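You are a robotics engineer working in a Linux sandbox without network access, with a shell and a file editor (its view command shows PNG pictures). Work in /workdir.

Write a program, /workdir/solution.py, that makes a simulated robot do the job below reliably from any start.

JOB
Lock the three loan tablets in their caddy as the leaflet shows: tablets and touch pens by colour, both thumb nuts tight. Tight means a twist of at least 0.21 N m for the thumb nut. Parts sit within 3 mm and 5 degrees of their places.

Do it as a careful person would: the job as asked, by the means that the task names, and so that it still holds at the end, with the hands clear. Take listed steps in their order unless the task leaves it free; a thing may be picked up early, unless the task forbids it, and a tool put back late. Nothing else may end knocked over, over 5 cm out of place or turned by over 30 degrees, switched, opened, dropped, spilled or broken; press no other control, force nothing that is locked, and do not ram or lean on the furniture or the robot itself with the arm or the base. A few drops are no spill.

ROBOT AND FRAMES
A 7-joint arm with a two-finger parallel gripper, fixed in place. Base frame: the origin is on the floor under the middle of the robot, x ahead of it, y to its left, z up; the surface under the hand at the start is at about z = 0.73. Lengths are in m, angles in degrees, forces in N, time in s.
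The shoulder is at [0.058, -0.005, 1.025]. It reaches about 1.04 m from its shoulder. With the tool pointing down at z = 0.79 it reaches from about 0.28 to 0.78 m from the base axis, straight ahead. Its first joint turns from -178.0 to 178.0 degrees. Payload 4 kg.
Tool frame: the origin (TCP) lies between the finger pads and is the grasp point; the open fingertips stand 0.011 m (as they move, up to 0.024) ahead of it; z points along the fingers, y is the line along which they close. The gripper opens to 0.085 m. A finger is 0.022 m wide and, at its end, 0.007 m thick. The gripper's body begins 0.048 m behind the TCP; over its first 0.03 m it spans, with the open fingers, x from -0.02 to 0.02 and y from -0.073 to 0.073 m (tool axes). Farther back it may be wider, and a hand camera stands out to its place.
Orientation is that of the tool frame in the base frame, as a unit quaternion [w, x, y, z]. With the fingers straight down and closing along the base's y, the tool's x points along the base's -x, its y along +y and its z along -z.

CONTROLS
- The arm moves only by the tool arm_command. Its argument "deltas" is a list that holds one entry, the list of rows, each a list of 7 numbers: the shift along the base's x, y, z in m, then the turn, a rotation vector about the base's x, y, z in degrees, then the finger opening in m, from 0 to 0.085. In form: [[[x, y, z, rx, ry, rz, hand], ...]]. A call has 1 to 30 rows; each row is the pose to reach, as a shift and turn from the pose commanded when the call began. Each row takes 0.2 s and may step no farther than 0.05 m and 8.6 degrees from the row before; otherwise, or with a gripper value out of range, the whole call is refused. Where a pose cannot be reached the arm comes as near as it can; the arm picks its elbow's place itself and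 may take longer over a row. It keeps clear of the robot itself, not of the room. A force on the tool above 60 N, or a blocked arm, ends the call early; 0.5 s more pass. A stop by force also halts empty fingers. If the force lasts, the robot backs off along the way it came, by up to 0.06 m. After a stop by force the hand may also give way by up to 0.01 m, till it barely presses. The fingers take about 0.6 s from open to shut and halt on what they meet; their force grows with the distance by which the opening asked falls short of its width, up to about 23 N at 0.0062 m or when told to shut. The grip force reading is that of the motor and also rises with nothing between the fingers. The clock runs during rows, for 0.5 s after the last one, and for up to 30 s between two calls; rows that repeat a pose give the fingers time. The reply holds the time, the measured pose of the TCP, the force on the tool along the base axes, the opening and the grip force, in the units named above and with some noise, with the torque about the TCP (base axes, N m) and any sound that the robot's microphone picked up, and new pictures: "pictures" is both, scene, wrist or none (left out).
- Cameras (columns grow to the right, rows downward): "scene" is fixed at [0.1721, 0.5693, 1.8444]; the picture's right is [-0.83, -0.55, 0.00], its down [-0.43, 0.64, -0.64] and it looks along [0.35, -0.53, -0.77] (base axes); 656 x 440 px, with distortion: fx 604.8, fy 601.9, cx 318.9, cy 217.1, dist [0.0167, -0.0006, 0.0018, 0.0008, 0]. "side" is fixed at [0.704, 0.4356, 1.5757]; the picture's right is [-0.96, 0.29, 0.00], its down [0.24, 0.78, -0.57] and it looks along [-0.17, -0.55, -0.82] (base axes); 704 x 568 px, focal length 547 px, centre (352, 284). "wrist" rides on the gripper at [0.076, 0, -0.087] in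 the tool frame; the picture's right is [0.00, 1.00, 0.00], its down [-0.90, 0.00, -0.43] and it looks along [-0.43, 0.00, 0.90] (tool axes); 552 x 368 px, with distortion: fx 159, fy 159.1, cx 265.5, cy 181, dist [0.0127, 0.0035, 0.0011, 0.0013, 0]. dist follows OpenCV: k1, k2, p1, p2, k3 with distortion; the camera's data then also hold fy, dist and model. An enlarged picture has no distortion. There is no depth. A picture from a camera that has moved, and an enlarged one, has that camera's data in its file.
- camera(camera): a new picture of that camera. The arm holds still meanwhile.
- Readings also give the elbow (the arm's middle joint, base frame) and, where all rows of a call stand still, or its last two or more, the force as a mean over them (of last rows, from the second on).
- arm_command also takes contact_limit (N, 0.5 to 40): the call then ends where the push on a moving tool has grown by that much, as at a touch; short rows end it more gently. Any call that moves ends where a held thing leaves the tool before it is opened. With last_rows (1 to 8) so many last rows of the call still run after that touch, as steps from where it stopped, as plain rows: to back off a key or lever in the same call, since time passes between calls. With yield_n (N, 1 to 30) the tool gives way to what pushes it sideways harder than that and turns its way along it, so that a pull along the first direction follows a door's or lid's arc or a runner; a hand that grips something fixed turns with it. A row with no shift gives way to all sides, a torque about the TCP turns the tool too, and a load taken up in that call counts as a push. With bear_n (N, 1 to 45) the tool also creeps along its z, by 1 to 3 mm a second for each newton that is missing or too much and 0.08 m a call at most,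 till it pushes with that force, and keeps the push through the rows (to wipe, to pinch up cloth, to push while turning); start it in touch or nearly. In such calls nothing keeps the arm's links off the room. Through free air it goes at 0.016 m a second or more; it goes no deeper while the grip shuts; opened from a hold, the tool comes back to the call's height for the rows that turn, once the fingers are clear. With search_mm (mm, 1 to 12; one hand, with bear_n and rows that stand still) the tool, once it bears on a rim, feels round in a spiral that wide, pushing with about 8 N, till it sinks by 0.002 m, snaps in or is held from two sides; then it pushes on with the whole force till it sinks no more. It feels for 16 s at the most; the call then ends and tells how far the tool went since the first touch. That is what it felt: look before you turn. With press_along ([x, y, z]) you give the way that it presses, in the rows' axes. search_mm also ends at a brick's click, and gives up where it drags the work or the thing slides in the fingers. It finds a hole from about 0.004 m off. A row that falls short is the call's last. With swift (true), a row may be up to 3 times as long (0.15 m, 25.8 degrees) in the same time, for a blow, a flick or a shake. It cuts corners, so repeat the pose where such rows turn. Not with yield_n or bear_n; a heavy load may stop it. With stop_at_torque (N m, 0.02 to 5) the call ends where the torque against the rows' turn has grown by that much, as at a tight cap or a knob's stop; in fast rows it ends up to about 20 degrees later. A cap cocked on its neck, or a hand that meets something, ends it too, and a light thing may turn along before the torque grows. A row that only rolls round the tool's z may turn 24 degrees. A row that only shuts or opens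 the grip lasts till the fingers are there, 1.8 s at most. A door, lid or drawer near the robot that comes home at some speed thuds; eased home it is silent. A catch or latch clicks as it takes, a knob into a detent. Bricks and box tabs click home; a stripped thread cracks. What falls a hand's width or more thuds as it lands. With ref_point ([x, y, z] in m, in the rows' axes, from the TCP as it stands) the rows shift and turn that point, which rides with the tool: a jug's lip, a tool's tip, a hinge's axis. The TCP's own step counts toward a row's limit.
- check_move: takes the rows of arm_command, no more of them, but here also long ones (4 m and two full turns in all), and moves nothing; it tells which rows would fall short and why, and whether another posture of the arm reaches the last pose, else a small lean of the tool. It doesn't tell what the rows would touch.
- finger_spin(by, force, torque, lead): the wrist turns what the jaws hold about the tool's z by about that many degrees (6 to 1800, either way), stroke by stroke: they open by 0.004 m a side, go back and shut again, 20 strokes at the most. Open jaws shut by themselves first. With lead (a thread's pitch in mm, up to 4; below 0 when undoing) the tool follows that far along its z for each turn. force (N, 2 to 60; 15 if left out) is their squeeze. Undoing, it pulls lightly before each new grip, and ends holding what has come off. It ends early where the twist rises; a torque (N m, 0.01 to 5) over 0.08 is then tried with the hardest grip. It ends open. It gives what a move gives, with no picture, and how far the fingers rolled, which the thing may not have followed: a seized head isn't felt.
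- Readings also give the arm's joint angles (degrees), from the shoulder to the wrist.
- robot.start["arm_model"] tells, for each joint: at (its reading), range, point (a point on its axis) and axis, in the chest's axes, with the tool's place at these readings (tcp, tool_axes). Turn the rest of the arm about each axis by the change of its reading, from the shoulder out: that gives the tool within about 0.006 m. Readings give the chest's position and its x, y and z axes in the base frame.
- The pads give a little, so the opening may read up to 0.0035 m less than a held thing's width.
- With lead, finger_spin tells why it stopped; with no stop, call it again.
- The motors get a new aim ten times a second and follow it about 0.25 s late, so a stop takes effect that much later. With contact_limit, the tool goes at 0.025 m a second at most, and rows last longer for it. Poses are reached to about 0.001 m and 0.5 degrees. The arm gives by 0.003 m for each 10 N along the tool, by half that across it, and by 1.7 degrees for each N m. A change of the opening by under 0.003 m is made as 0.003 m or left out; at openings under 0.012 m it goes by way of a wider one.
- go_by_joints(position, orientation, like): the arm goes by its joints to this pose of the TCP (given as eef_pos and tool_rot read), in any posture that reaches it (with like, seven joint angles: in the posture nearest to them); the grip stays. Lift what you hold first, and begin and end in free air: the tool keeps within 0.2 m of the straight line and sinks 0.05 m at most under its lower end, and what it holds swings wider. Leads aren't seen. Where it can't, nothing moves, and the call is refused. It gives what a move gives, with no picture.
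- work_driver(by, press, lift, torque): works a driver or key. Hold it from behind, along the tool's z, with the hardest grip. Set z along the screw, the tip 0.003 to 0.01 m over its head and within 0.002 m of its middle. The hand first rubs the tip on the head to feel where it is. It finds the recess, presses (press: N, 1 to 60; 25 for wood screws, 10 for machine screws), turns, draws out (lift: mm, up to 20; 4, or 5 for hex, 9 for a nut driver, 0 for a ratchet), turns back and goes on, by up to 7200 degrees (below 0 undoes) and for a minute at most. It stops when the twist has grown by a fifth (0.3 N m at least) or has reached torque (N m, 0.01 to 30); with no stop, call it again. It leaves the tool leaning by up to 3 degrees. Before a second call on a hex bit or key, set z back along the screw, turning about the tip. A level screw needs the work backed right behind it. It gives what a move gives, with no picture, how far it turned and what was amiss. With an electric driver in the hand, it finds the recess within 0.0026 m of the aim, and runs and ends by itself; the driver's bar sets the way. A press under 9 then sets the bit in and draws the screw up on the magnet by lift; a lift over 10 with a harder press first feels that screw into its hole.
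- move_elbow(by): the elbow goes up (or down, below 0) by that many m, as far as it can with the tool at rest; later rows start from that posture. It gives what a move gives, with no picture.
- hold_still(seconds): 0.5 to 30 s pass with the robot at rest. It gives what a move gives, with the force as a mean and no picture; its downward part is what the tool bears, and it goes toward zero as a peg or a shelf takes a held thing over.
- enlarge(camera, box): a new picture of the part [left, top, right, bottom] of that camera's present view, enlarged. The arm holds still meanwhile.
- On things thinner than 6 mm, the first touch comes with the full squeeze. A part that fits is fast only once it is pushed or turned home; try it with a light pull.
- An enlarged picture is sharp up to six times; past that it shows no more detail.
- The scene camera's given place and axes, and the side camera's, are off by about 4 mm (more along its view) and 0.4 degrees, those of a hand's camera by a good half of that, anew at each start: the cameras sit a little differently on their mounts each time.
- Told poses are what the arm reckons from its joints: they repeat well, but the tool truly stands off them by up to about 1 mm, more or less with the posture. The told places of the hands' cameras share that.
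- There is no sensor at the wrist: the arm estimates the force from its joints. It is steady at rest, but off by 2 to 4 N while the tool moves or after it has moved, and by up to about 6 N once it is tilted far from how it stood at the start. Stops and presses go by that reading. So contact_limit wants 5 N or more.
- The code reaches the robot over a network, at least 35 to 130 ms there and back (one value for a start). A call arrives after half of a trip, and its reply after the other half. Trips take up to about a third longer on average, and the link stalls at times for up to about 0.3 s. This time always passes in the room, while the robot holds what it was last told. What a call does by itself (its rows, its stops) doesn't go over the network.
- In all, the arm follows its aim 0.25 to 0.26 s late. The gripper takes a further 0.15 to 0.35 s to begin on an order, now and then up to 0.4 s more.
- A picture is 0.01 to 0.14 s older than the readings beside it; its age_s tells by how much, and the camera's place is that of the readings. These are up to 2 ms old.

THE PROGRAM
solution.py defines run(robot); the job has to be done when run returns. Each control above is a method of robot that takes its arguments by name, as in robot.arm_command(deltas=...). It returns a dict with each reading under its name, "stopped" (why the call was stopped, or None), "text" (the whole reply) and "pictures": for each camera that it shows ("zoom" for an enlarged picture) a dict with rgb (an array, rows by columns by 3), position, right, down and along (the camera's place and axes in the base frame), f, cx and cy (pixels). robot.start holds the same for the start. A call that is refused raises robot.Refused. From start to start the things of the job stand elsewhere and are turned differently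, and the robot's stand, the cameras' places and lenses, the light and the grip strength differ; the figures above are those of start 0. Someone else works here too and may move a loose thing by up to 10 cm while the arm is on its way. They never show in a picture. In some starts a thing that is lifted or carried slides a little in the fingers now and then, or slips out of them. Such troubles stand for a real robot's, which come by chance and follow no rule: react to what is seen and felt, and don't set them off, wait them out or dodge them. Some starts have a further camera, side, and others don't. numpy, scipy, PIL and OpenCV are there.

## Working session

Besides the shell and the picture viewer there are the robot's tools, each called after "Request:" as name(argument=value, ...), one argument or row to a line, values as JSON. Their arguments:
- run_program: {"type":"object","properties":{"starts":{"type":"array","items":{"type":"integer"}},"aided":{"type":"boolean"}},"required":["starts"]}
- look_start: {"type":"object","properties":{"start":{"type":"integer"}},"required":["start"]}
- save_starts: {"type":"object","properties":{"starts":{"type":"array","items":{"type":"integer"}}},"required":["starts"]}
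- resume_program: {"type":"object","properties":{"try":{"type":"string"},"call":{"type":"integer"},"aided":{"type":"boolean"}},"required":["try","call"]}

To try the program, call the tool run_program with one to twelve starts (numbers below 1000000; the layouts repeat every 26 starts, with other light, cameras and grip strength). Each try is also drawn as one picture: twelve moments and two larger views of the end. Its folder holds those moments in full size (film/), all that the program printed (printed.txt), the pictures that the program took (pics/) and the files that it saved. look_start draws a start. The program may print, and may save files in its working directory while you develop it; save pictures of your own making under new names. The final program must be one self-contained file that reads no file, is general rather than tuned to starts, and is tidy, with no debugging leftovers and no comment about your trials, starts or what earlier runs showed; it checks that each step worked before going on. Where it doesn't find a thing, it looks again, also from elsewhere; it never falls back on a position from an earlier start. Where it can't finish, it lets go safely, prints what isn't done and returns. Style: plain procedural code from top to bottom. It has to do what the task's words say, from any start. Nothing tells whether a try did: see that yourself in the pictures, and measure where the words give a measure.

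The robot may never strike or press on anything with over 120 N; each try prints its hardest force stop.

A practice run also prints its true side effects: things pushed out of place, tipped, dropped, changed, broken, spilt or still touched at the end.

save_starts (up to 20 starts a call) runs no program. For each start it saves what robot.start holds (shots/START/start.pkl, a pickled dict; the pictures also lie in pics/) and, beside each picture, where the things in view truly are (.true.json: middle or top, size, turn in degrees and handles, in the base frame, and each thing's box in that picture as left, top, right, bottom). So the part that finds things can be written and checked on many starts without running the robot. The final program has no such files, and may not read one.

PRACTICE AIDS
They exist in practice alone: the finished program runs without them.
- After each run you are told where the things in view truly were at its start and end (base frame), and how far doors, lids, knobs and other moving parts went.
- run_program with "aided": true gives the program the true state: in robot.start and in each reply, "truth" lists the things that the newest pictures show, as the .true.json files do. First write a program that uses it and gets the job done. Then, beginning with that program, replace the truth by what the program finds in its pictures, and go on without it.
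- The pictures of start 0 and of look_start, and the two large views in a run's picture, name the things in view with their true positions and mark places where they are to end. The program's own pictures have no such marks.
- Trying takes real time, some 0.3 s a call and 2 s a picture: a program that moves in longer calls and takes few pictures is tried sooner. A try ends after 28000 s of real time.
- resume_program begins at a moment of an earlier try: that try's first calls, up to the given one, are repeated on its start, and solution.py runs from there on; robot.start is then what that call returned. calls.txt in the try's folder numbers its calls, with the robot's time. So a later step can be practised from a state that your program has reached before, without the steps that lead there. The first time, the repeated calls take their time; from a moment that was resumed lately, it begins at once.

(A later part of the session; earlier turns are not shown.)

View /workdir/runs/074_start286/film.png

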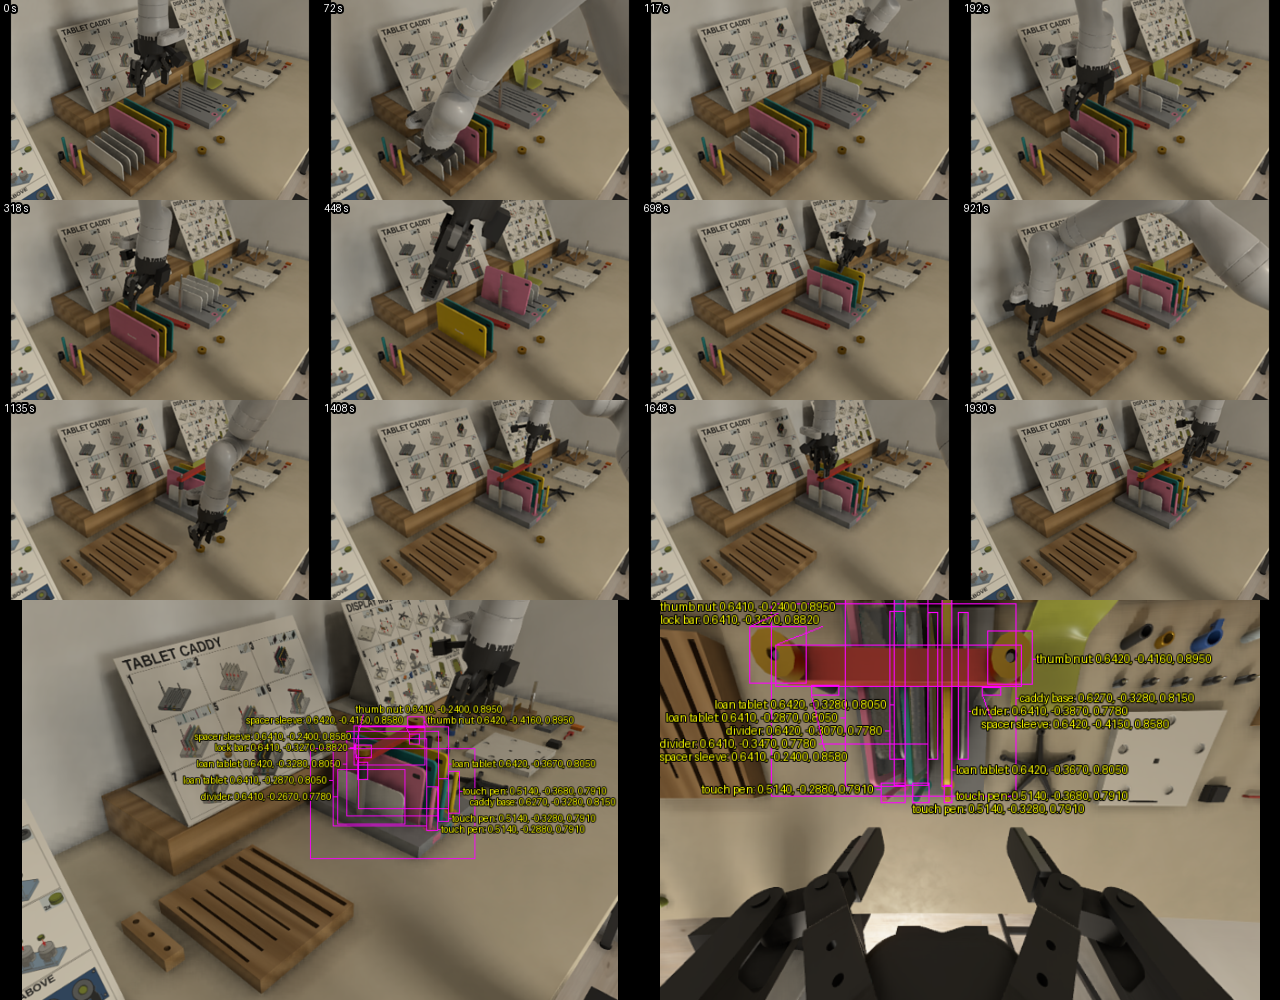

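```bash
cd /workdir && cat src/c_vision.py src/d_models.py
```

```text
# ---------------------------------------------------------------------------------------- pictures

# Where the hand camera sits on the tool by design; its axes are right, down and along.
CAMERA_MOUNT = pose(0.0757, 0, -0.0871, pitch=-25.47) @ pose(yaw=90)


def told_camera(picture):
    frame = np.eye(4)
    axes = np.array([picture["right"], picture["down"], picture["along"]]).T
    frame[:3, :3] = Rotation.from_matrix(axes).as_matrix()
    frame[:3, 3] = picture["position"]
    return frame


def lens_of(picture):
    return np.array([[picture["f"], 0, picture["cx"]], [0, picture.get("fy", picture["f"]), picture["cy"]], [0, 0, 1]])


def as_view(picture):
    """A picture in linear light, with its lens and the pose of the tool that took it."""
    tool = shifted(told_camera(picture) @ inv(CAMERA_MOUNT), -world.camera_bias)
    light = (np.asarray(picture["rgb"], np.float32) / 255) ** 2.2
    return Record(light=cv2.GaussianBlur(light, (0, 0), 0.8), lens=lens_of(picture), tool=tool)


def seen_from(view, frame):
    """The place of a view's camera in a frame."""
    return (inv(frame) @ view.tool @ world.eye)[:3, 3]


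def project(view, points, eye=None):
    local = apply(inv(view.tool @ (world.eye if eye is None else eye)), points) @ view.lens.T
    return local[:, :2] / np.maximum(local[:, 2:], 1e-3)


def enlarged_view(box):
    return as_view(world.robot.enlarge(camera="wrist", box=[int(value) for value in box])["pictures"]["zoom"])


def take_view(points, margin=0.012):
    """An enlarged picture of the hand camera that shows these points and a margin around them."""
    size = np.array(world.picture_size)
    around = np.vstack([np.atleast_2d(points) + margin * direction(angle) for angle in (0, 90, 180, 270)])
    pixels = np.clip(project(Record(tool=world.tool, lens=world.lens), around), 0, size)
    low, high = pixels.min(0), pixels.max(0)
    half = size / 2 * np.clip(((high - low) / size).max(), 1 / 6, 0.9)
    middle = np.clip((low + high) / 2, half + 1, size - half - 1)
    return enlarged_view((*(middle - half), *(middle + half)))


def colour_maps(view):
    """For each colour of the job, how much each pixel looks like it; "dark" is a log brightness."""
    red, green, blue = np.log(view.light + 0.002).transpose(2, 0, 1)
    warm, cool = red - green, blue - green
    maps = {"pink": np.minimum(np.minimum(warm - 0.55, 1.7 - warm), cool + 0.02), "teal": -0.5 - warm,
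            "yellow": np.minimum(-1.3 - cool, warm - 0.12), "red": np.minimum(warm - 1.4, 0.2 - cool)}
    maps = {name: np.clip(0.5 + value / 0.2, 0, 1) for name, value in maps.items()}
    maps["dark"] = -np.maximum(np.maximum(red, green), blue) / 1.5
    return maps


def sample(view, image, points):
    columns, rows = project(view, points).astype(np.float32).T[:, None]
    return cv2.remap(image, columns, rows, cv2.INTER_LINEAR)[0]


def spot(view, patches, yaws, least):
    """Rough poses on the table, best first, of a thing made of patches that stand out in colour.

    A patch is (its possible colours, its middle on the thing, its length, its width)."""
    step, maps = 0.002, colour_maps(view)
    camera = view.tool @ world.eye
    height, width = view.light.shape[:2]
    rays = np.array([[column, row, 1] for column in (0, width) for row in (0, height)]) @ (camera[:3, :3] @ inv(view.lens)).T
    corners = camera[:3, 3] + rays * ((TABLE - camera[2, 3]) / np.minimum(rays[:, 2], -0.3))[:, None]
    middle = corners.mean(0)
    half = int(min(norm(corners - middle, axis=1).max(), 0.5) / step)
    found = []
    for yaw in yaws:
        grid = pose(*middle[:2], world.table, yaw) @ pose(-half * step, -half * step)
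        score = np.inf
        for colours, place, length, breadth in patches:
            plane = (inv(camera) @ grid @ pose(*place))[:3, [0, 1, 3]] * [step, step, 1]
            boxes = [tuple(2 * int((side + more) / step / 2) + 1 for side in (length, breadth))
                     for more in (-0.002, 0.002, 0.012)]
            best = -np.inf
            for colour in colours:
                top = cv2.warpPerspective(maps[colour], view.lens @ plane, (2 * half, 2 * half),
                                          flags=cv2.INTER_LINEAR | cv2.WARP_INVERSE_MAP, borderMode=cv2.BORDER_REPLICATE)
                core, inner, outer = (cv2.boxFilter(top, -1, box, normalize=False) for box in boxes)
                areas = np.prod(boxes, axis=1)
                best = np.maximum(best, core / areas[0] - (outer - inner) / (areas[2] - areas[1]))
            score = np.minimum(score, best).astype(np.float32)
        peaks = (score > least) & (score == cv2.dilate(score, np.ones((11, 11))))
        found += [(score[row, column], grid @ pose(column * step, row * step)) for row, column in np.argwhere(peaks)]
    poses = []
    for _, frame in sorted(found, key=lambda item: -item[0]):
        if all(norm(frame[:3, 3] - other[:3, 3]) > 0.02 or abs(wrap(heading(frame) - heading(other))) > 30 for other in poses):
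            poses.append(frame)
    return poses


# ------------------------------------------------------------------------------------ edge fitting
# An outline is an array with one row for each point of an edge: the point, the edge's direction,
# the direction out of the shape, and the tone.

def line(start, end, tone, spacing=0.004):
    """A level edge with its shape on the left."""
    start, end = np.array(start, float), np.array(end, float)
    along = (end - start) / norm(end - start)
    count = max(3, int(norm(end - start) / spacing))
    return np.array([[*(start + (end - start) * (index + 0.5) / count), *along, along[1], -along[0], 0, *TONES[tone]]
                     for index in range(count)])


def strip(x, y, z, length, width, tone, corner=0.002):
    """The four edges of a level rectangle, short of its corners."""
    ahead, side, end = length / 2, width / 2, max(0.2 * width, width / 2 - corner)
    return np.vstack([line((x - ahead + corner, y - side, z), (x + ahead - corner, y - side, z), tone),
                      line((x + ahead - corner, y + side, z), (x - ahead + corner, y + side, z), tone),
                      line((x + ahead, y - end, z), (x + ahead, y + end, z), tone),
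                      line((x - ahead, y + end, z), (x - ahead, y - end, z), tone)])


def circle(x, y, z, diameter, tone):
    return np.array([[*([x, y, z] + direction(angle) * diameter / 2), *direction(angle + 90), *direction(angle), *TONES[tone]]
                     for angle in range(0, 360, 10)])


def placed(frame, outline):
    turn = frame[:3, :3].T
    return np.hstack([apply(frame, outline[:, :3]), outline[:, 3:6] @ turn, outline[:, 6:9] @ turn, outline[:, 9:]])


def first_hit(view, points, solids):
    """For the ray from the camera to each point, the share of the way at which it meets the first solid."""
    least = np.full(len(points), np.inf)
    for frame, low, high in solids:
        origin = seen_from(view, frame)
        rays = (apply(inv(frame), points) - origin + 1e-9)[:, None]
        first, second = (np.atleast_2d(low) - origin) / rays, (np.atleast_2d(high) - origin) / rays
        enter, leave = np.minimum(first, second).max(2), np.maximum(first, second).min(2)
        least = np.minimum(least, np.where((enter < leave) & (enter > 0), enter, np.inf).min(1))
    return least


def in_sight(view, points, solids):
    """Which of the points lie in the picture with none of the solids before them."""
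    pixels = project(view, points)
    inside = ((pixels > 4) & (pixels < np.array(view.light.shape[1::-1]) - 5)).all(1)
    return inside & (first_hit(view, points, solids) > 0.985)


def find_edges(view, outline, frame, reach):
    """For the points of an outline, the clearest edge of their tone within reach, where there is one."""
    points, along, out = np.hsplit(placed(frame, outline)[:, :9], 3)
    pixels = project(view, points)
    along, out = (project(view, points + 1e-4 * way) - pixels for way in (along, out))
    across = along[:, ::-1] * [1, -1] / norm(along, axis=1)[:, None]
    scale = (across * out).sum(1) / 1e-4
    across, scale = across * np.sign(scale)[:, None], np.maximum(abs(scale), 200)
    rows = np.arange(len(points))

    def sides(offsets):
        """The colours just inside and just outside of each offset."""
        samples = [cv2.remap(view.light, (pixels[:, None] + (offsets + shift)[..., None] * across[:, None]).astype(np.float32),
                             None, cv2.INTER_CUBIC, borderMode=cv2.BORDER_REPLICATE) for shift in (-0.9, -0.4, 0.4, 0.9)]
        return np.maximum(samples[0] + samples[1], 0) / 2, np.maximum(samples[2] + samples[3], 0) / 2

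    # The edge is picked by its tone, and then pinned down where the light changes fastest.
    offsets = np.linspace(-1, 1, 41) * (reach * scale[:, None] + 1.5)
    inside, outside = sides(offsets)
    contrast = (np.log((inside + 0.01) / (outside + 0.01)) * outline[:, None, 9:]).sum(2)
    peak = contrast.argmax(1)
    clear = (contrast[rows, peak] > 0.035) & (peak > 0) & (peak < 40)
    offsets = offsets[rows, peak][:, None] + np.linspace(-2, 2, 41)
    inside, outside = sides(offsets)
    step = ((inside - outside) * (inside - outside)[:, 20:21]).sum(2)
    offset = offsets[rows, step.argmax(1)]
    return Record(view=view, points=outline[clear, :3], pixels=(pixels + offset[:, None] * across)[clear],
                  across=(across / scale[:, None])[clear])


def misfit(edges, frame, eye=None):
    """How far, in the room, each point lies beside the edge that was found for it."""
    return ((project(edges.view, apply(frame, edges.points), eye) - edges.pixels) * edges.across).sum(1)


def nudge(change):
    return pose(*change[:3], yaw=change[5], pitch=change[4], roll=change[3])


def solve(misfits, spread, reach):
    """The change of parameters, each likely within its spread, that brings most misfits to nought."""
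    spread = np.array(spread, float)
    free = np.flatnonzero(spread)

    def change(values):
        return np.bincount(free, values, len(spread)) * spread

    def residuals(values):
        errors = misfits(change(values)) / (reach / 4)
        return np.concatenate([np.sign(errors) * np.sqrt(np.log1p(errors ** 2)), values])

    return change(least_squares(residuals, np.zeros(len(free)), max_nfev=15).x)


def fit(view, outline, frame, spread, solids=(), reach=0.004):
    """Moves a pose until its outline lies on the picture's edges.

    The spread tells how far the pose may be off along and about its own axes.  The result tells the
    share of the visible outline that fits, and the support: the share of the whole outline."""
    for scope in np.minimum(reach, (reach, max(reach / 2, 0.002), 0.0015, 0.0008)):
        visible = outline[in_sight(view, apply(frame, outline[:, :3]), solids)]
        if len(visible) < 10:
            return Record(pose=frame, share=0.0, support=0.0, edges=None)
        edges = find_edges(view, visible, frame, scope)
        frame = frame @ nudge(solve(lambda change: misfit(edges, frame @ nudge(change)), spread, scope))
    count = (abs(misfit(edges, frame)) < np.maximum(0.0005, 0.7 * norm(edges.across, axis=1))).sum()
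    return Record(pose=frame, share=count / max(len(visible), 0.04 * len(outline)), support=count / len(outline), edges=edges)


def best_fit(fits):
    return max(fits, key=lambda found: found.support, default=Record(pose=None, share=0.0, support=0.0))


# ----------------------------------------------------------------------------- what things look like

BASE_PATCHES = [((colour,), (PEN_HOLES, row, BASE_HEIGHT), 0.024, 0.024) for colour, row in COLOUR_ROWS.items()]
RACK_PATCHES = [(tuple(COLOUR_ROWS), (0, row, RACK_FLOOR + TABLET.size[2]), *TABLET.size[:2]) for row in RACK_TABLETS]
LOOSE_PATCHES = {SLEEVE.name: [(("dark",), (0, 0, SLEEVE.size[2]), 0.016, 0.016)],
                 BAR.name: [(("red",), (0, 0, BAR.size[2]), *BAR.size[:2])],
                 NUT.name: [(("yellow",), (0, 0, NUT.size[2]), 0.028, 0.028)]}


def base_outline():
    """The base's rim, its coloured rings and those of its slots and holes that are still empty."""
    outlines = [strip(-0.014, 0, 0, 0.264, 0.208, "grey")]
    outlines += [circle(PEN_HOLES, row, 0, 0.024, colour) for colour, row in COLOUR_ROWS.items()]
    for part in world.parts:
        x, y = part.seat[:2, 3]
        if part.kind is PEN and not part.seated:
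            outlines.append(circle(x, y, 0, 0.010, "dark"))
        elif part.kind in PLATES and not part.seated:
            play = 0.0007 if part.kind is DIVIDER else 0.0016
            outlines.append(strip(x, y, 0, part.kind.size[0] + play, part.kind.size[1] + play, "dark"))
    return np.vstack(outlines)


def plate_end(kind, tone, camera, end):
    """The line at which a rounded end of an upright plate turns out of sight, and the slant of the view there."""
    (length, width, height), corner = kind.size, kind.corner
    aside, above = length / 2 - corner - end * camera[0], camera[2] - height + corner
    slant = np.arctan2(aside, above) + np.arcsin(corner / np.hypot(aside, above))
    x, z = end * (length / 2 - corner + corner * np.cos(slant)), height - corner + corner * np.sin(slant)
    return line((x, -0.3 * end * width, z), (x, 0.3 * end * width, z), tone, width / 20), slant


def plate_outline(kind, tone, camera):
    """The top edge of an upright plate.  A divider's rounded ends count too; a tablet's are too shiny."""
    length, width, height = kind.size
    top = strip(0, 0, height, length - 2 * DIVIDER.corner, width, tone)
    ends = [plate_end(kind, tone, camera, end) for end in (-1, 1) if kind is DIVIDER]
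    return np.vstack([top[abs(top[:, 3]) > 0.5], *(edge for edge, slant in ends if slant > -0.02)])


def sleeve_flanks(camera):
    """The sides and the near half of the foot of a sleeve that is seen from aside."""
    width, _, height = SLEEVE.size
    foot = circle(0, 0, 0, width, "dark")
    facing = ((camera - foot[:, :3]) * foot[:, 6:9]).sum(1) > 0
    flanks = foot[facing != np.roll(facing, 1)]
    flanks[:, 3:6] = 0, 0, 1
    count = int(np.ceil(norm(camera[:2]) / (camera[2] - height) * height / 0.0015))
    return [foot[facing], *(placed(pose(z=level), flanks) for level in np.linspace(0, height, min(count, 16) + 2)[1:-1])]


def part_outline(kind, colour, camera, on_post=False):
    """The edges of a part that stand out, for a camera at this place in the part's frame."""
    length, width, height = kind.size
    if kind in PLATES:
        return plate_outline(kind, colour or "light", camera)
    if kind is PEN:
        rim, more = circle(0, 0, height - 0.0008, width, colour), []
    elif kind is SLEEVE:
        rim, more = circle(0, 0, height, width, "dark"), [circle(0, 0, height, 0.0087, "dark")[::2], *sleeve_flanks(camera)]
    elif kind is NUT:
        rim, more = circle(0, 0, height, 0.0295, "yellow"), [circle(0, 0, height, 0.0085, "dark")]
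    else:
        rim, more = strip(0, 0, height, length, width, "red"), [circle(row, 0, height, 0.009, "dark") for row in POST_ROWS]
    sight = camera - rim[:, :3]
    return np.vstack([rim[(sight * rim[:, 6:9]).sum(1) < 0.02 * sight[:, 2]], *([] if on_post else more)])


def rack_outline(camera):
    """The rack's rim and the top edges of the dividers in it."""
    frames = [pose(0, row, RACK_FLOOR) for row in RACK_DIVIDERS]
    tops = [placed(frame, part_outline(DIVIDER, None, apply(inv(frame), camera))) for frame in frames]
    return np.vstack([strip(0, (RACK_LEFT - 0.05) / 2, RACK_TOP, -2 * RACK_NEAR, RACK_LEFT + 0.05, "wood"), *tops])


def finger_outline():
    """The grey flanks of the shut fingers and the dark seam between them, in the tool's frame."""
    rear, tip, inner, outer = -0.0139, 0.0207, 0.0008, 0.00565
    lines = [line((tip, -0.0005, 0), (tip, 0.0005, 0), "dark", 0.00016)]
    for side in (-1, 1):
        for start, end, spacing in (((rear + 0.001, inner), (tip - 0.002, inner), 0.002),
                                    ((rear + 0.02, outer), (rear + 0.001, outer), 0.002),
                                    ((rear, 0.005), (rear, 0.0015), 0.0006)):
            lines.append(line(*[(x, side * y, 0) for x, y in (start, end)[::side]], "light", spacing))
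    return placed(pose(PAD, pitch=-90), np.vstack(lines))
```

```bash
cd /workdir && cat src/e_motion.py src/f_find.py
```

```text
# ------------------------------------------------------------------------------------------ moving

def posture(tool):
    """The joint angles for a pose of the tool with the elbow on top, or None if it is out of easy reach."""
    wrist = apply(tool, (0, 0, -HAND))
    span = norm(wrist - SHOULDER)
    if not 0.275 < span < 0.725 or radius(tool[:3, 3]) < 0.13:
        return None
    rise = np.arcsin((wrist[2] - SHOULDER[2]) / span) + np.arccos((UPPER_ARM ** 2 + span ** 2 - FOREARM ** 2) / (2 * UPPER_ARM * span))
    shoulder = 90 - np.degrees(rise)
    elbow = np.degrees(np.arccos((span ** 2 - UPPER_ARM ** 2 - FOREARM ** 2) / (2 * UPPER_ARM * FOREARM)))
    hand = pose(yaw=bearing(wrist), pitch=shoulder + elbow).T @ tool
    swivel, bend, roll = np.degrees([np.arctan2(-hand[1, 2], hand[0, 2]), np.arccos(hand[2, 2]), np.arctan2(hand[2, 1], hand[2, 0])])
    if abs(swivel) > 90:
        swivel, bend, roll = wrap(swivel + 180), -bend, wrap(roll + 180)
    if not -50 < bend < 110 or abs(roll) > 170:
        return None
    return [bearing(wrist), shoulder, 0.0, elbow, swivel, bend, roll]


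def body(kind=None, hold=None):
    """Points of the gripper and of a part in it, by default the one that it holds, in the tool's frame."""
    if kind is None and world.held is None:
        return gripper_points(world.opening)
    if kind is None:
        kind, hold = world.held.kind, world.hold
    return np.vstack([gripper_points(kind.opening), corners(inv(hold), kind.size)])


def lifted(tool, points):
    """The pose raised until the points pass over everything, leaned towards the robot if its reach asks for it."""
    placed_points = apply(tool, points)
    foot = placed_points[placed_points[:, 2] < placed_points[:, 2].min() + 0.001].mean(0)
    pivot = pose(*foot, bearing(foot))
    for lean in range(0, 31, 3):
        leaned = pivot @ pose(pitch=-lean) @ inv(pivot) @ tool
        leaned = raised(leaned, max(0, CLEAR - apply(leaned, points)[:, 2].min()))
        if posture(leaned) is not None:
            return leaned
    return raised(tool, max(0, CLEAR - foot[2]))


def room(tool):
    """How far, up to 0.02, the gripper keeps from the furniture in a pose; below nought if out of reach."""
    return -1.0 if posture(tool) is None else min(0.02, clearance(apply(tool, body()), furniture()))


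def note(reply):
    """Keeps the readings of a reply."""
    world.tool = pose(*reply["eef_pos"])
    world.tool[:3, :3] = Rotation.from_quat(np.roll(reply["tool_rot"], -1)).as_matrix()
    world.gap, world.joints = reply["finger_gap"], reply["joint angles"]
    return reply


def turn_between(start, end):
    return Rotation.from_matrix(end[:3, :3] @ start[:3, :3].T).as_rotvec(degrees=True)


def blend(start, end, share):
    frame = shifted(start, share * (end - start)[:3, 3])
    frame[:3, :3] = Rotation.from_rotvec(share * turn_between(start, end), degrees=True).as_matrix() @ start[:3, :3]
    return frame


def send(poses, bound=False, **options):
    """One call of the arm through these poses; tells why it was stopped, if it was.

    Half of a small miss is made up for in the next call, unless the tool is bound by something."""
    rows = [[*(frame - world.aim)[:3, 3], *turn_between(world.aim, frame), world.opening] for frame in poses]
    reply = note(world.robot.arm_command(deltas=[np.array(rows).tolist()], **options))
    bound = bound or world.held is not None and world.held.seated
    astray = reply["stopped"] or "bear_n" in options or not bound and norm((world.tool - poses[-1])[:3, 3]) > 0.005
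    world.aim = world.tool if astray else blend(poses[-1], world.tool, 0 if bound else 0.5)
    return reply["stopped"]


def glide(path, step, **options):
    """Takes the tool along a path, given as a function from 0 to 1, starting and ending softly."""
    samples = [path(share) for share in np.linspace(0, 1, 13)]
    rows = 1.6 * 12 * max(max(norm((end - start)[:3, 3]) / step, norm(turn_between(start, end)) / 7.5)
                          for start, end in zip(samples, samples[1:]))
    calls = int(rows / 28) + 1
    shares = (1 - np.cos(np.linspace(0, np.pi, int(rows / calls) + 3)[1:])) / 2
    for call in range(calls):
        stopped = send([path((call + share) / calls) for share in (*shares, 1)], **options)
        if stopped:
            return stopped
    return None


def arc(start, end, inward=0.0):
    """The path between two poses round the robot, with the wrist turning the way that it can."""
    ends = [np.array([bearing(frame[:3, 3]), radius(frame[:3, 3]), frame[2, 3], wrap(heading(frame) - bearing(frame[:3, 3]))])
            for frame in (start, end)]
    attitudes = [pose(yaw=-heading(frame)) @ shifted(frame, -frame[:3, 3]) for frame in (start, end)]

    def path(share):
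        angle, distance, height, turn = ends[0] + share * (ends[1] - ends[0])
        place = SHOULDER + (distance - inward * np.sin(np.pi * share)) * direction(angle)
        return pose(*place[:2], height, angle + turn) @ blend(*attitudes, share)

    return path


def move(target, step=0.03, inward=0.0, **options):
    """Moves through free air."""
    for bulge in (inward, 0.0):
        stopped = glide(arc(world.aim, target, bulge), step, **options)
        if stopped:
            raise Setback(f"the arm was stopped on its way ({stopped})")
        if norm((world.tool - target)[:3, 3]) < 0.002 and norm(turn_between(world.tool, target)) < 1.5:
            return
    if norm((world.tool - target)[:3, 3]) > 0.005 or norm(turn_between(world.tool, target)) > 3:
        raise Setback("the arm fell short of its pose")


def best_route(stops):
    """The legs between some poses, each bulging as gives it most room, and the least room on them."""
    legs = [max((Record(end=end, inward=inward, room=min(room(arc(start, end, inward)(share)) for share in np.linspace(0.1, 0.9, 9)))
                 for inward in (0, 0.04, 0.08, -0.04, 0.14, -0.1)), key=lambda leg: leg.room) for start, end in zip(stops, stops[1:])]
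    return Record(legs=legs, room=min(leg.room for leg in legs))


def travel(target):
    """Goes up, across above everything and down to a pose; with the tool upright on the way, if only that is in reach."""
    start, end = lifted(world.aim, body()), lifted(target, body())
    route = best_route([start, end])
    if route.room < 0:
        between = [lifted(pose(*frame[:3, 3]) @ tool_down(heading(frame)), body()) for frame in (start, end)]
        route = max(route, best_route([start, *between, end]), key=lambda route: route.room)
    if start[2, 3] > world.aim[2, 3] + 0.002:
        move(start)
    for leg in route.legs:
        move(leg.end, inward=leg.inward)
    if end[2, 3] > target[2, 3] + 0.0005:
        move(target, 0.02)


def set_fingers(opening):
    world.opening = opening
    return send([world.aim] * 3)


def high_pose(angle, distance=0.42, tilt=25):
    return pose(*(SHOULDER + distance * direction(angle))[:2], 1.17) @ tool_down(angle, tilt)


def straighten_arm():
    """Brings the empty hand high up, with the elbow on top and the wrist in the middle of its range."""
    with suppress(Setback):
        move(raised(world.aim, np.clip(1.1 - world.aim[2, 3], 0, CLEAR + 0.06 - apply(world.aim, body())[:, 2].min()).clip(0)))
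    for limit, distance in ((60, 0.42), (40, 0.46), (20, 0.38)):
        target = high_pose(np.clip(bearing(world.tool[:3, 3]), -limit, limit), distance, 10)
        orientation = np.roll(Rotation.from_matrix(target[:3, :3]).as_quat(), 1)
        try:
            note(world.robot.go_by_joints(position=target[:3, 3].tolist(), orientation=orientation.tolist(), like=posture(target)))
            world.aim = world.tool
            return
        except world.robot.Refused:
            with suppress(Setback):
                travel(target)


def look_at(point, yaw=None, tilt=10, height=1.06):
    """Takes the camera as nearly over a point as the arm can."""
    angle = bearing(point)
    turn = 0 if yaw is None else wrap(2 * (yaw - angle)) / 2
    if world.held is None:
        world.opening, tilts = WIDE, (tilt, -10, 0, 20, 30, 40)
    else:
        tilts = (np.degrees(np.arcsin(world.hold[2, 0])),)
    choices = product((0, 0.03, 0.06, 0.1, 0.15, 0.2, -0.04, -0.08, -0.14), tilts, (1, 0.5, 0))
    for back, slope, share in sorted(choices, key=lambda choice: 900 * abs(choice[0]) + abs(choice[1] - tilt) - choice[2] * abs(turn)):
        camera = pose(*(point - back * direction(angle))[:2], height)
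        tool = camera @ tool_down(angle + share * turn, slope) @ pose(*-CAMERA_MOUNT[:3, 3])
        tool = raised(tool, max(0, CLEAR - apply(tool, body())[:, 2].min()))
        if room(tool) >= 0.02:
            return travel(tool)
    raise Setback("the camera cannot be brought over the place")


# ----------------------------------------------------------------------------------- finding things

def survey(near):
    """Views over the table from high up, beginning on the side of a point."""
    stations = [(angle, 0.42, 25, (127, 30, 403, 214)) for angle in (0, -40, 40, -75, 75)]
    stations += [(angle, 0.33, 5, (127, 30, 403, 214)) for angle in (0, -50, 50)]
    stations += [(angle, 0.6, 30, (127, 50, 403, 234)) for angle in (-15, 15, -45, 45, -70, 70)]
    for angle, distance, tilt, box in sorted(stations, key=lambda station: abs(station[0] - bearing(near)) + 700 * abs(station[1] - 0.42)):
        if world.held is None:
            world.opening = WIDE
        tool = lifted(high_pose(angle, distance, tilt), body())
        if room(tool) >= 0.02:
            travel(tool)
            world.views.append(enlarged_view(box))
            yield world.views[-1]


def views_round(point):
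    """A wide view from above a place where something has been, and then views from elsewhere."""
    look_at(point, height=1.12)
    yield take_view([*point[:2], world.table], 0.2)
    yield from survey(point)


def base_view(base):
    return take_view(corners(base @ pose(-0.014), (0.264, 0.208, 0)))


def fit_base(view, base, reach, spread=(0.005, 0.005, 0.0005, 0, 0, 2)):
    known, world.base = world.base, base
    found = fit(view, base_outline(), base, spread, blockers(view), reach)
    world.base = known
    return found


def spot_base(view):
    """The best fit of the base among the places where its three rings show in a row."""
    rings = np.vstack([circle(PEN_HOLES, row, 0, 0.024, colour) for colour, row in COLOUR_ROWS.items()])
    rough = [fit(view, rings, raised(frame, BASE_HEIGHT) @ pose(), (0.01, 0.01, 0, 0, 0, 5), reach=0.006).pose
             for frame in spot(view, BASE_PATCHES, range(0, 360, 5), 0.3)[:3]]
    return best_fit(fit_base(view, frame @ pose(PEN_HOLES, yaw=yaw) @ pose(-PEN_HOLES), 0.005, (0.005, 0.005, 0.003, 0, 0, 2))
                    for frame in rough for yaw in (0, -2, 2))


def track_base(reach=0.004):
    """Takes the base's pose from a new picture; tells whether it was still about where it was thought."""
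    found = fit_base(base_view(world.base), world.base, reach)
    if found.share > 0.5 and found.support > 0.08:
        world.base = found.pose
        world.base[2, 3] = world.table + BASE_HEIGHT
    return found.share > 0.5


def find_base():
    last = world.base
    for view in survey(np.array([0.5, -0.1, TABLE])) if last is None else views_round(last[:3, 3]):
        found = spot_base(view)
        if found.share > 0.35:
            world.base = found.pose
            look_at(world.base[:3, 3], heading(world.base))
            if track_base(0.006):
                return
            world.base = last
    raise Setback("the caddy's base was not found")


def fit_fingers():
    set_fingers(0.0)
    view = take_view(apply(world.tool, finger_outline()[:, :3]))
    spread = (0.003, 0.003, 0.003, 0.5, 0.5, 0.5)
    return best_fit(fit(view, finger_outline(), view.tool @ pose(x, y), spread, reach=0.003)
                    for x, y in product((0, -0.004, 0.004), (0, -0.003, 0.003)))


def calibrate():
    """Finds how the hand camera truly sits, from pictures of the base from all sides and of the fingers."""
    sights = []
    for turn, tilt in ((0, 10), (70, 5), (0, 35), (-70, 5)):
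        middle = apply(world.base, (-0.014, 0, 0))
        look_at(middle, bearing(middle) + turn, tilt)
        view = base_view(world.base)
        sights.append(best_fit(fit_base(view, world.base @ pose(x, y), 0.005, (0.005, 0.005, 0.005, 0.5, 0.5, 1))
                               for x, y in ((0, 0), (0.004, 0), (-0.004, 0), (0, 0.004), (0, -0.004))))
        if sights[-1].share < 0.6:
            raise Setback("the base is no longer where it was")
    fingers = fit_fingers()
    if fingers.share < 0.7:
        raise Setback("the fingers were not made out")
    base = pose(*world.base[:2, 3], TABLE + BASE_HEIGHT, heading(world.base))

    def eye(change):
        return CAMERA_MOUNT @ nudge(change[6:12]) @ np.diag([1, 1, 1 + change[12], 1])

    def misfits(change):
        slack = change[13:].reshape(-1, 6)      # the arm stands a little off each told pose
        return np.concatenate([2 * misfit(fingers.edges, fingers.edges.view.tool, eye(change))]
                              + [misfit(sight.edges, base @ nudge(change), nudge(off) @ eye(change)) / 3
                                 for sight, off in zip(sights, slack)])

    spread = [0.01, 0.01, 0.0008, 0, 0, 2, 0.0022, 0.0022, 0.004, 0.25, 0.25, 0.25, 0.007]
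    change = solve(misfits, spread + len(sights) * [0.0004, 0.0004, 0.0004, 0.08, 0.08, 0.08], 0.02 / 25)
    world.eye, world.base = eye(change), base @ nudge(change)
    world.table = world.base[2, 3] - BASE_HEIGHT


def fit_part(view, part, frame, solids, reach=0.004, lengthwise=0.004):
    cocked = part.kind is BAR and part.seated       # one end of it may hang on a post
    spread = (0 if part.kind is TABLET else lengthwise, 0.004, 0.005 * cocked, 0, 3 * cocked, 0 if part.kind.turns is ANY_TURN else 2)
    for scope in (0.008 if cocked else reach, 0.002):
        found = fit(view, part_outline(part.kind, part.colour, seen_from(view, frame), part.seated), frame, spread, solids, scope)
        frame = found.pose
    return found


def ridge(view, part, points, across):
    """The tone at some points of a plate's top edge, and by how much it there stands out from both sides."""
    def tones(aside):
        return np.log(sample(view, view.light, points + aside * across) + 0.01) @ TONES[part.colour or "light"]

    sides = [np.min([tones(side * (part.kind.size[1] / 2 + aside)) for aside in (0.0015, 0.0035, 0.0055)], 0) for side in (-1, 1)]
    return tones(0), tones(0) - np.maximum(*sides)


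def overhang(view, part, frame, end):
    """How far an end of a plate's top edge shows beyond its place in a pose."""
    shifts = np.arange(-0.02, 0.02, 0.00025)
    place = plate_end(part.kind, "light", seen_from(view, frame), end)[0][:, :3].mean(0)
    tone, contrast = ridge(view, part, apply(frame, place + np.outer(shifts, [end, 0, 0])), frame[:3, 1])
    alike = tone - np.median(tone[:20]) + 0.6 if part.kind is DIVIDER else np.inf      # a tablet's ends shine too much for this
    return shifts[np.cumsum(np.clip(np.minimum(contrast - 0.19, alike), -0.1, 0.1)).argmax()]


def plate_shows(view, part, frame):
    """Whether a plate's top edge stands out and ends where it should.  A tablet's may run on into its pen's ring."""
    length, _, height = part.kind.size
    _, contrast = ridge(view, part, apply(frame, [(x, 0, height) for x in np.linspace(-0.4, 0.4, 21) * length]), frame[:3, 1])
    ends = np.array([overhang(view, part, frame, end) for end in (-1, 1)])
    return np.median(contrast) > 0.19 and (abs(ends + 0.001).max() < 0.004 if part.kind is DIVIDER else abs(ends.min() - 0.0005) < 0.005)


def top_of(kind, frame):
    return corners(frame, kind.size)[1::2]


def fit_rack(view, frames):
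    return best_fit(fit(view, rack_outline(seen_from(view, frame)), frame, (0.01, 0.01, 0, 0, 0, 3), reach=0.007) for frame in frames)


def spot_rack(view):
    """The pose of the rack if it shows at a place where three coloured tablets stand side by side."""
    for frame in spot(view, RACK_PATCHES, range(0, 180, 4), 0.25)[:8]:
        outward = frame @ pose(yaw=0 if abs(wrap(heading(frame) - bearing(frame[:3, 3]))) < 90 else 180)
        found = fit_rack(view, [outward @ pose(x) for x in (0, -0.012, 0.012, -0.024, 0.024)])
        if found.support > 0.35:
            return found.pose
    return None


def stock_rack(view):
    """Tells the dividers, tablets and pens in the rack apart; false if some are not there."""
    for part, row in zip(parts_of(DIVIDER), RACK_DIVIDERS):
        part.pose, part.home = (world.rack @ pose(0, slot, RACK_FLOOR) for slot in (row, RACK_DIVIDERS[0]))
    for kind, place in [(TABLET, (0, row)) for row in RACK_TABLETS] + [(PEN, place) for place in RACK_PENS]:
        frame = world.rack @ pose(*place, RACK_FLOOR)
        length, width, height = kind.size
        top, face = (np.log(sample(view, view.light, apply(frame, [(x * length, y, height - down) for x in (-0.2, 0, 0.2)])) + 0.002).mean(0)
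                     for y, down in ((0, 0.002), (width / 2, 0.02)))
        part = max(parts_of(kind), key=lambda part: top @ TONES[part.colour])
        if top @ TONES[part.colour] > 0.4:
            screen = kind is TABLET and face @ TONES[part.colour] < 0.25 * top @ TONES[part.colour]
            part.pose = part.home = frame @ pose(yaw=180 * screen)      # the screen is on a tablet's -y side
    return all(part.pose is not None for part in parts_of(TABLET) + parts_of(PEN))


def find_rack():
    for view in chain(world.views[::-1], survey(np.array([0.5, 0.1, TABLE]))):
        rough = spot_rack(view)
        if rough is not None:
            look_at(apply(rough, (0, 0.1, 0)), heading(rough), height=1.1)
            view = take_view(corners(rough @ pose(0, 0.08), (0.24, 0.27, 0.138)))
            found = fit_rack(view, [rough @ pose(x, y) for x, y in product(np.linspace(-0.03, 0.03, 7), (0, -0.008, 0.008))])
            if found.support > 0.45:
                world.rack = found.pose
                if stock_rack(view):
                    return
                world.rack = None
    raise Setback("the rack with the tablets was not found")


def spot_loose(view, part):
    """Fits of a loose part wherever its colour and size show, best first, leaving out known things and other kits."""
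    kind = part.kind
    taken = surroundings(part)
    frames = [frame for frame in spot(view, LOOSE_PATCHES[kind.name], range(0, 180, 4) if kind is BAR else (0,), 0.3)
              if norm((frame - world.rack)[:3, 3]) < KIT_RADIUS and clearance(apply(frame, [(0, 0, kind.size[2] / 2)]), taken) > 0.004]
    return sorted((fit_part(view, part, frame, [], 0.008 if kind is BAR else 0.005) for frame in frames[:25]), key=lambda found: -found.support)


def inspect(part, frame):
    """The pose of a part as its top shows it near a place under the camera, or None if it is not there."""
    view = take_view(top_of(part.kind, frame), 0.02)
    solids = blockers(view, part)
    if part.kind in PLATES:
        fits = (fit_part(view, part, frame @ pose(0, aside), solids, reach)
                for aside, reach in ((0, 0.004), (0, 0.002), (0.003, 0.002), (-0.003, 0.002), (0.007, 0.004), (-0.007, 0.004)))
        return next((found.pose for found in fits if found.share > 0.4 and plate_shows(view, part, found.pose)), None)
    found = fit_part(view, part, frame, solids)
    if found.share < 0.7:
        found = best_fit([found, *(fit_part(view, part, frame @ pose(*0.007 * direction(angle)), solids) for angle in range(0, 360, 45))])
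    if found.share < 0.7 and part.kind.name in LOOSE_PATCHES and not part.seated:
        found = best_fit([found, *spot_loose(view, part)])
    return found.pose if found.share > 0.6 else None


def inspect_place(part, frame):
    """Looks down on a place outside the caddy."""
    part.seated = False
    look_at(frame[:3, 3], None if part.kind.turns is ANY_TURN else heading(frame))
    return inspect(part, frame)


def inspect_seat(part):
    """Looks down on a part's seat; a pen from a little aside, so that its top stands out from its ring."""
    part.seated = True
    for _ in range(2):
        seat = world.base @ part.seat
        look_at(apply(seat, (0.06 if part.kind is PEN else 0, 0, 0)), heading(world.base))
        if track_base():
            break
        find_base()
    seat = raised(world.base @ part.seat, max(0, part.rise))
    found = inspect(part, seat)
    part.seated = found is not None and found[2, 3] < seat[2, 3] + 0.0035
    return found


def search(part, views):
    """Looks for a loose part in some views and checks each likely place from above."""
    tried = []
    for view in views:
        for found in spot_loose(view, part)[:3]:
            if found.support > 0.52 and all(norm(found.pose[:3, 3] - place) > 0.015 for place in tried):
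                tried.append(found.pose[:3, 3])
                confirmed = inspect_place(part, found.pose)
                if confirmed is not None:
                    return confirmed
    return None
```

```bash
cd /workdir && cat src/g_steps.py
```

```text
# ---------------------------------------------------------------------------------- choosing a grip

def grip_poses(kind, tilt, depth, offset, lean):
    """The tool in a part's frame as it takes the part, and once the part has lined up with the pads."""
    sine = np.sin(np.radians(tilt))
    anchor = -0.012 * sine          # the point of the fingertip's edge that is over the offset
    height = kind.size[2] - depth + PAD * abs(sine) + anchor * sine + kind.opening / 2 * abs(np.sin(np.radians(lean)))
    return [pose(offset, 0, height) @ tool_down(0, tilt, roll) @ pose(-anchor, 0, -FINGERTIP) for roll in (lean, 0)]


def promise(goal):
    """How much is to be hoped for from a pose for the tool or a part, given how often the like of it was just tried in vain."""
    return 0.4 ** sum(norm((goal - other)[:3, 3]) < 0.012 and norm(turn_between(goal, other)) < 20 for other in world.tried)


def ease(kind, frame, hold, rise, solids):
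    """Rates a grip on a part that is to rise straight up from a pose.

    The rating is the room round the gripper in mm, up to 4, less a little for an awkward arm."""
    low, high = frame @ hold, raised(frame @ hold, rise)
    joints = posture(low)
    if joints is None or posture(high) is None:
        return -np.inf
    top = lifted(high, body(kind, hold))
    lean = norm(turn_between(high, top))
    if posture(top) is None:
        return -np.inf
    tools = [low] + [blend(high, top, share) for share in (0.15, 0.3, 0.5) if lean > 1]
    points = np.vstack([apply(tool, gripper_points(kind.opening)) for tool in tools])
    room_left = clearance(points, solids) * (points[:, 2].min() > world.table - 0.0005)
    return 1000 * min(room_left, 0.004) * promise(low) - (joints[6] / 170) ** 2 - max(0, 20 - joints[5]) / 50 - lean / 30


def near(solids, frame):
    """The solids round a place, the upright ones drawn down to the floor, as the hand comes and goes from above."""
    close = [solid for solid in solids if clearance(raised(frame, 0.05)[None, :3, 3], [solid]) < 0.32]
    return [(place, [*low[:2], -1] if upright(place) else low, high) for place, low, high in close]


def ease_in_caddy(part, turn, hold, solids):
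    sweep = (0, -30, -60) if part.kind is NUT else (0,)
    return min(ease(part.kind, world.base @ part.seat @ pose(yaw=turn + more), hold, part.kind.entry + 0.012, solids) for more in sweep)


def grip_choices(kind, frame):
    """Tilts, depths, offsets and leans.  A fallen pen or sleeve is taken aslant, with the corners of the pads."""
    if frame[2, 2] > 0.7:
        return list(product((0, 8, -8, 16, -16, 24, 32, 40), kind.depths, kind.offsets, kind.leans))
    tilts = np.radians([45, 55, 65] if kind in (PEN, SLEEVE) else [])
    offsets = (PAD + 0.012 * np.sin(tilts)) * np.cos(tilts) - kind.size[1] / 2 + 0.0007
    return [(way * np.degrees(tilt), kind.depths[0] + 0.008, -way * offset, 0) for tilt, offset in zip(tilts, offsets) for way in (1, -1)]


def choose_grip(part, frame):
    """The grip that has most room on the part both in this pose and in the caddy, or None if there is none."""
    kind = part.kind
    at_start, at_seat = (near(surroundings(part), place) for place in (frame, world.base @ part.seat))

    def cost(choice):
        tilt, depth, offset, lean = choice
        return 0.015 * abs(tilt) + 3 * (1 - depth / kind.depths[0]) ** 2 + 60 * (kind.depths[0] - depth) + 35 * abs(offset) + 0.05 * abs(lean)

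    best = Record(rating=-np.inf, ease=-np.inf)
    for choice in sorted(grip_choices(kind, frame), key=cost):
        if best.rating > 4 - cost(choice):
            break
        taking, hold = grip_poses(kind, *choice)
        starts = {turn: ease(kind, frame @ pose(yaw=turn), taking, DRAW_OUT, at_start) for turn in kind.turns}
        if max(starts.values()) - cost(choice) <= best.rating or max(starts.values()) < 0.1:
            continue
        seats = {turn: ease_in_caddy(part, turn, hold, at_seat) for turn in kind.turns}
        if kind is TABLET or part.seated:
            start = seat = max(kind.turns, key=lambda turn: min(starts[turn], seats[turn]))
        else:
            start, seat = max(starts, key=starts.get), max(seats, key=seats.get)
        least = min(starts[start], seats[seat])
        if least - cost(choice) > best.rating and least >= 0.1:
            best = Record(rating=least - cost(choice), ease=least, choice=choice, start=start, seat=seat, taking=taking, hold=hold)
    return best if best.ease > 0 else None


# ------------------------------------------------------------------------------ taking and fitting

def holding(kind):
    return abs(world.gap - kind.size[1]) < 0.003


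def carry_to(frame):
    """The pose of the tool that puts the held part into a pose."""
    return frame @ world.hold


def height_over(frame):
    """How far the held part is above a pose."""
    return world.tool[2, 3] - carry_to(frame)[2, 3]


def seat_of(part):
    """The pose that the held part is to have in the caddy."""
    return world.base @ part.seat @ pose(yaw=world.grip.seat)


def close_on(frame, tool):
    """Shuts the fingers on a part, and notes by how much the tool has missed its pose in the part's frame."""
    world.hold = shifted(world.grip.hold, (inv(frame) @ world.tool - tool)[:3, 3] * [1, 0, 1])
    set_fingers(0.0)


def grasp(part, grip):
    """Grips a part, after a last look between the fingers if it stands upright."""
    kind, rise = part.kind, grip.choice[1] + 0.014
    world.opening, world.grip = kind.opening, grip
    world.tried.append(part.pose @ pose(yaw=grip.start) @ grip.taking)
    across = part.pose[:3, :3] @ direction(grip.start + 90)
    back = [0, 0, 1] - across * across[2]
    travel(shifted(part.pose @ pose(yaw=grip.start) @ grip.taking, rise * back))
    if upright(part.pose):
        view = take_view(top_of(kind, part.pose))
        found = fit_part(view, part, part.pose, blockers(view, part), 0.003, 0 if kind is DIVIDER else 0.004)
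        if found.share > 0.55:
            part.pose = found.pose
        elif found.share < 0.3 and not part.seated:
            raise Setback("it is no longer where it was")
    frame = part.pose @ pose(yaw=grip.start)
    move(shifted(frame @ grip.taking, (rise - 0.008) * back), 0.005)
    move(frame @ grip.taking, 0.004, contact_limit=8)
    close_on(frame, grip.taking)
    if world.gap < kind.size[1] - 0.003:
        raise Setback("the fingers shut on nothing")
    world.held, world.tried, part.fell = part, [], None


def lift(part):
    """Draws the held part up.  Leaning jaws are first centred on it, so that it does not jam in its slot."""
    _, depth, _, lean = world.grip.choice
    aside = 0.6 * depth * np.tan(np.radians(lean)) * (part.kind in PLATES)
    frame = part.pose @ pose(yaw=world.grip.start)
    stopped = glide(lambda share: raised(frame @ pose(0, aside * min(1, 6 * share)) @ world.grip.taking, share * DRAW_OUT), 0.005)
    if stopped or not holding(part.kind):
        raise Setback(f"it did not come up flat between the fingers ({stopped})")
    move(lifted(world.aim, body()), 0.02)


def let_go():
    """Opens the fingers a little and draws them straight up."""
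    kind, world.held = world.held.kind, None
    set_fingers(kind.opening)
    move(raised(world.aim, kind.depths[0] + 0.01), 0.01)
    move(lifted(world.aim, body()))


def push(poses, **options):
    """Takes the held part through poses until it meets something; tells whether it did."""
    stopped = send([carry_to(frame) for frame in poses], **options)
    if not holding(world.held.kind):
        raise Setback("it has left the fingers")
    return bool(stopped)


def lower(frame, step):
    """Lowers the held part towards a pose until it meets something; how far above the pose it then is."""
    glide(arc(world.aim, carry_to(frame)), step, contact_limit=8)
    if not holding(world.held.kind):
        raise Setback("it has left the fingers")
    return height_over(frame)


def wiggle_down(start, depth, across, along=0.0):
    """Lowers the held part from a pose by some depth, wiggling it so that it finds its opening."""
    phases = np.arange(1, 31) * np.pi / 3
    swell = np.minimum(1, np.minimum(phases, phases[-1] - phases) / np.pi)
    return not push([raised(start @ pose(size * along * np.cos(phase), size * across * np.sin(phase)), -depth * phase / phases[-1])
                     for phase, size in zip(phases, swell)], contact_limit=12)


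def slot_in(kind, seat):
    """Puts one corner of the held plate into its slot, draws it against the slot's end and lowers the rest."""
    half, slope = kind.size[0] / 2, np.degrees(0.0056 / kind.size[0])

    def cornered(depth, shift, share=1.0):
        return seat @ pose(shift - half, 0, SLOT_DEPTH - depth, pitch=-share * slope) @ pose(half)

    stations = [cornered(0.0035, 0.002), cornered(0.0035, -0.0022), cornered(0.011, -0.0018), cornered(0.013, 0, 0)]
    move(carry_to(cornered(-0.016, 0.002)), 0.004)
    if lower(cornered(-0.002, 0.002), 0.002) > 0.002 or not wiggle_down(cornered(-0.002, 0.002), 0.0055, 0.002):
        return
    if not push([blend(start, end, share) for start, end in zip(stations, stations[1:]) for share in np.linspace(0, 1, 8)[1:]], contact_limit=12):
        lower(seat, 0.002)


def square_up(part, stand):
    """Stands the held plate on a flat place, grips it anew and sees where its end is."""
    move(carry_to(raised(stand, 0.022)), 0.004)
    lower(stand, 0.002)
    stand = stand @ pose((inv(stand) @ world.tool @ inv(world.hold))[0, 3])
    set_fingers(part.kind.opening)
    move(stand @ world.grip.hold, 0.003)
    close_on(stand, world.grip.hold)
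    if not holding(part.kind):
        raise Setback("it has left the fingers")
    frame = world.tool @ inv(world.hold)
    view = take_view(top_of(part.kind, frame)[2:], 0.02)
    frame = frame @ pose(overhang(view, part, frame, 1))
    found = fit(view, plate_end(part.kind, part.colour or "light", seen_from(view, frame), 1)[0], frame, (0.01, 0, 0, 0, 0, 0), reach=0.0015)
    if found.support > 0.7:
        world.hold = inv(found.pose) @ world.tool
    move(raised(world.aim, 0.016), 0.004)


def insert_plate(part):
    for shift in part.kind.shifts:
        seat = seat_of(part)
        slot_in(part.kind, seat @ pose(shift))
        if height_over(seat) < part.kind.slack:
            return
        move(carry_to(raised(seat, SLOT_DEPTH + 0.022)), 0.004)
        square_up(part, raised(shifted(seat, world.base[:3, 1] * (0.009 if part.seat[1, 3] <= 0 else -0.009)), SLOT_DEPTH))
        if not track_base(0.0015):
            break
    raise Setback("it does not go into its slot")


def work_down(frame, entry):
    """Lowers the held part into a pose, wiggling it into its opening and past any ledge on the way."""
    move(carry_to(raised(frame, entry + 0.016)), 0.004)
    left = entry + 0.002 + lower(raised(frame, entry + 0.002), 0.002)
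    for _ in range(2):
        if left > 0.001 and wiggle_down(raised(frame, left), min(0.006, left), 0.0015, 0.0015):
            left = lower(frame, 0.003)
    for _ in range(4):
        if world.held.kind in (SLEEVE, BAR) and world.held.kind.slack < height_over(frame) < entry - 0.005:
            push([world.aim @ inv(world.hold)] * 3, search_mm=2, bear_n=6, press_along=[0, 0, -1])
    return height_over(frame)


def insert_peg(part):
    """Lowers a pen into its hole or a part over its post, trying along the pads where it lands on the rim."""
    kind = part.kind
    bottom = THREAD if kind is NUT else 0
    for shift in kind.shifts:
        if work_down(seat_of(part) @ pose(shift, 0, bottom), kind.entry - bottom) < kind.slack:
            return
    raise Setback("it does not go in")


def insert(part):
    """Brings the held part over its place and lowers it in."""
    for _ in range(2):
        travel(carry_to(raised(seat_of(part), part.kind.entry + 0.018)))
        if track_base(0.0015):
            break
        find_base()
        if ease_in_caddy(part, world.grip.seat, world.hold, surroundings(part)) < 0.1:
            put_back(part)
            raise Setback("the base has been moved to where this grip does not do")
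    (insert_plate if part.kind in PLATES else insert_peg)(part)
    part.seated, part.rise = True, np.clip(height_over(seat_of(part)), 0, THREAD) if part.kind is NUT else 0


def put_back(part):
    """Puts the held part down where it was taken from."""
    frame = part.pose @ pose(yaw=world.grip.start)
    travel(carry_to(raised(frame, DRAW_OUT + 0.01)))
    if part.kind.name in LOOSE_PATCHES or not upright(frame):
        lower(frame, 0.002)
    else:
        for shift in (0, 0.003, -0.003, 0.006, -0.006):
            if work_down(frame @ pose(shift), RACK_TOP - RACK_FLOOR) < 0.01:
                break
    part.fell = part.pose
    let_go()


# -------------------------------------------------------------------------------- tightening a nut

def stroke_of(part):
    """The angles between which the tool has room and reach to turn round the nut's post."""
    seat, ends = world.base @ part.seat, []
    solids = near(surroundings(part), seat)
    for way in (5, -5):
        angle = world.grip.seat
        while abs(angle - world.grip.seat) < 80 and ease(NUT, seat @ pose(yaw=angle + way), world.hold, THREAD, solids) > 0.1:
            angle += way
        ends.append(angle)
    return ends


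def angle_round(seat, near_angle):
    """How the tool is turned round a post."""
    return near_angle + wrap(heading(inv(seat) @ world.aim @ inv(world.hold)) - near_angle)


def turn_round(seat, angle, height, **options):
    """Turns the tool round a post to an angle, as it goes to a height above the nut's seat.

    Tells whether the twist stopped it."""
    start = np.array([(world.aim - carry_to(seat))[2, 3], angle_round(seat, angle)])

    def path(share):
        rise, turn = start + share * ([height, angle] - start)
        return carry_to(seat @ pose(z=rise, yaw=turn))

    stopped = glide(path, 0.03, **options)
    if stopped and "torque" not in stopped:
        raise Setback(f"the hand was stopped as it turned ({stopped})")
    if norm((world.tool @ inv(world.hold) - seat)[:2, 3]) > 0.004:
        raise Setback("the post is no longer where it was")
    return bool(stopped)


def pads_slip(seat, start):
    """Turns the nut in small steps.  If it stays behind, the pads ride over its corners and the fingers part."""
    gaps = [world.gap]
    for step in range(6, 43, 6):
        turn_round(seat, start - step, 0)
        gaps.append(world.gap)
    return (gaps - np.minimum.accumulate(gaps)).max() > 0.00055


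def screw_down(part):
    """Turns the held nut down its post stroke by stroke.

    It is tight when it bears the twist, and again right at the start of the next stroke, or when it holds
    against the slipping pads of the hardest grip, which takes more.  The twist reads the worse the more the
    tool is tilted, so the limit is raised whenever it is reached by a nut that still has to be running free."""
    seat, (start, end) = world.base @ part.seat, stroke_of(part)
    limit, borne, slipping = TIGHT + 0.4 * abs(world.hold[2, 0]), False, False
    while part.rise > -0.005:
        angle = angle_round(seat, end)
        goal = max(end, angle - 30) if slipping else end
        resisted = turn_round(seat, goal, max(0, part.rise - PITCH * (angle - goal) / 360), stop_at_torque=limit)
        stroke = angle - angle_round(seat, end)
        part.rise -= PITCH * max(stroke, 15) / 360
        if slipping or borne and resisted and stroke < 20:
            part.tight = True
            return
        borne = resisted and part.rise < 0.002
        if resisted and not borne:
            limit += 0.1
        set_fingers(NUT.opening)
        turn_round(seat, start, max(0, part.rise))
        set_fingers(0.0)
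        if not holding(NUT):
            raise Setback("it is no longer on its post")
        slipping = part.rise < 0 and not resisted and pads_slip(seat, start)
    raise Setback("it does not come tight")
```

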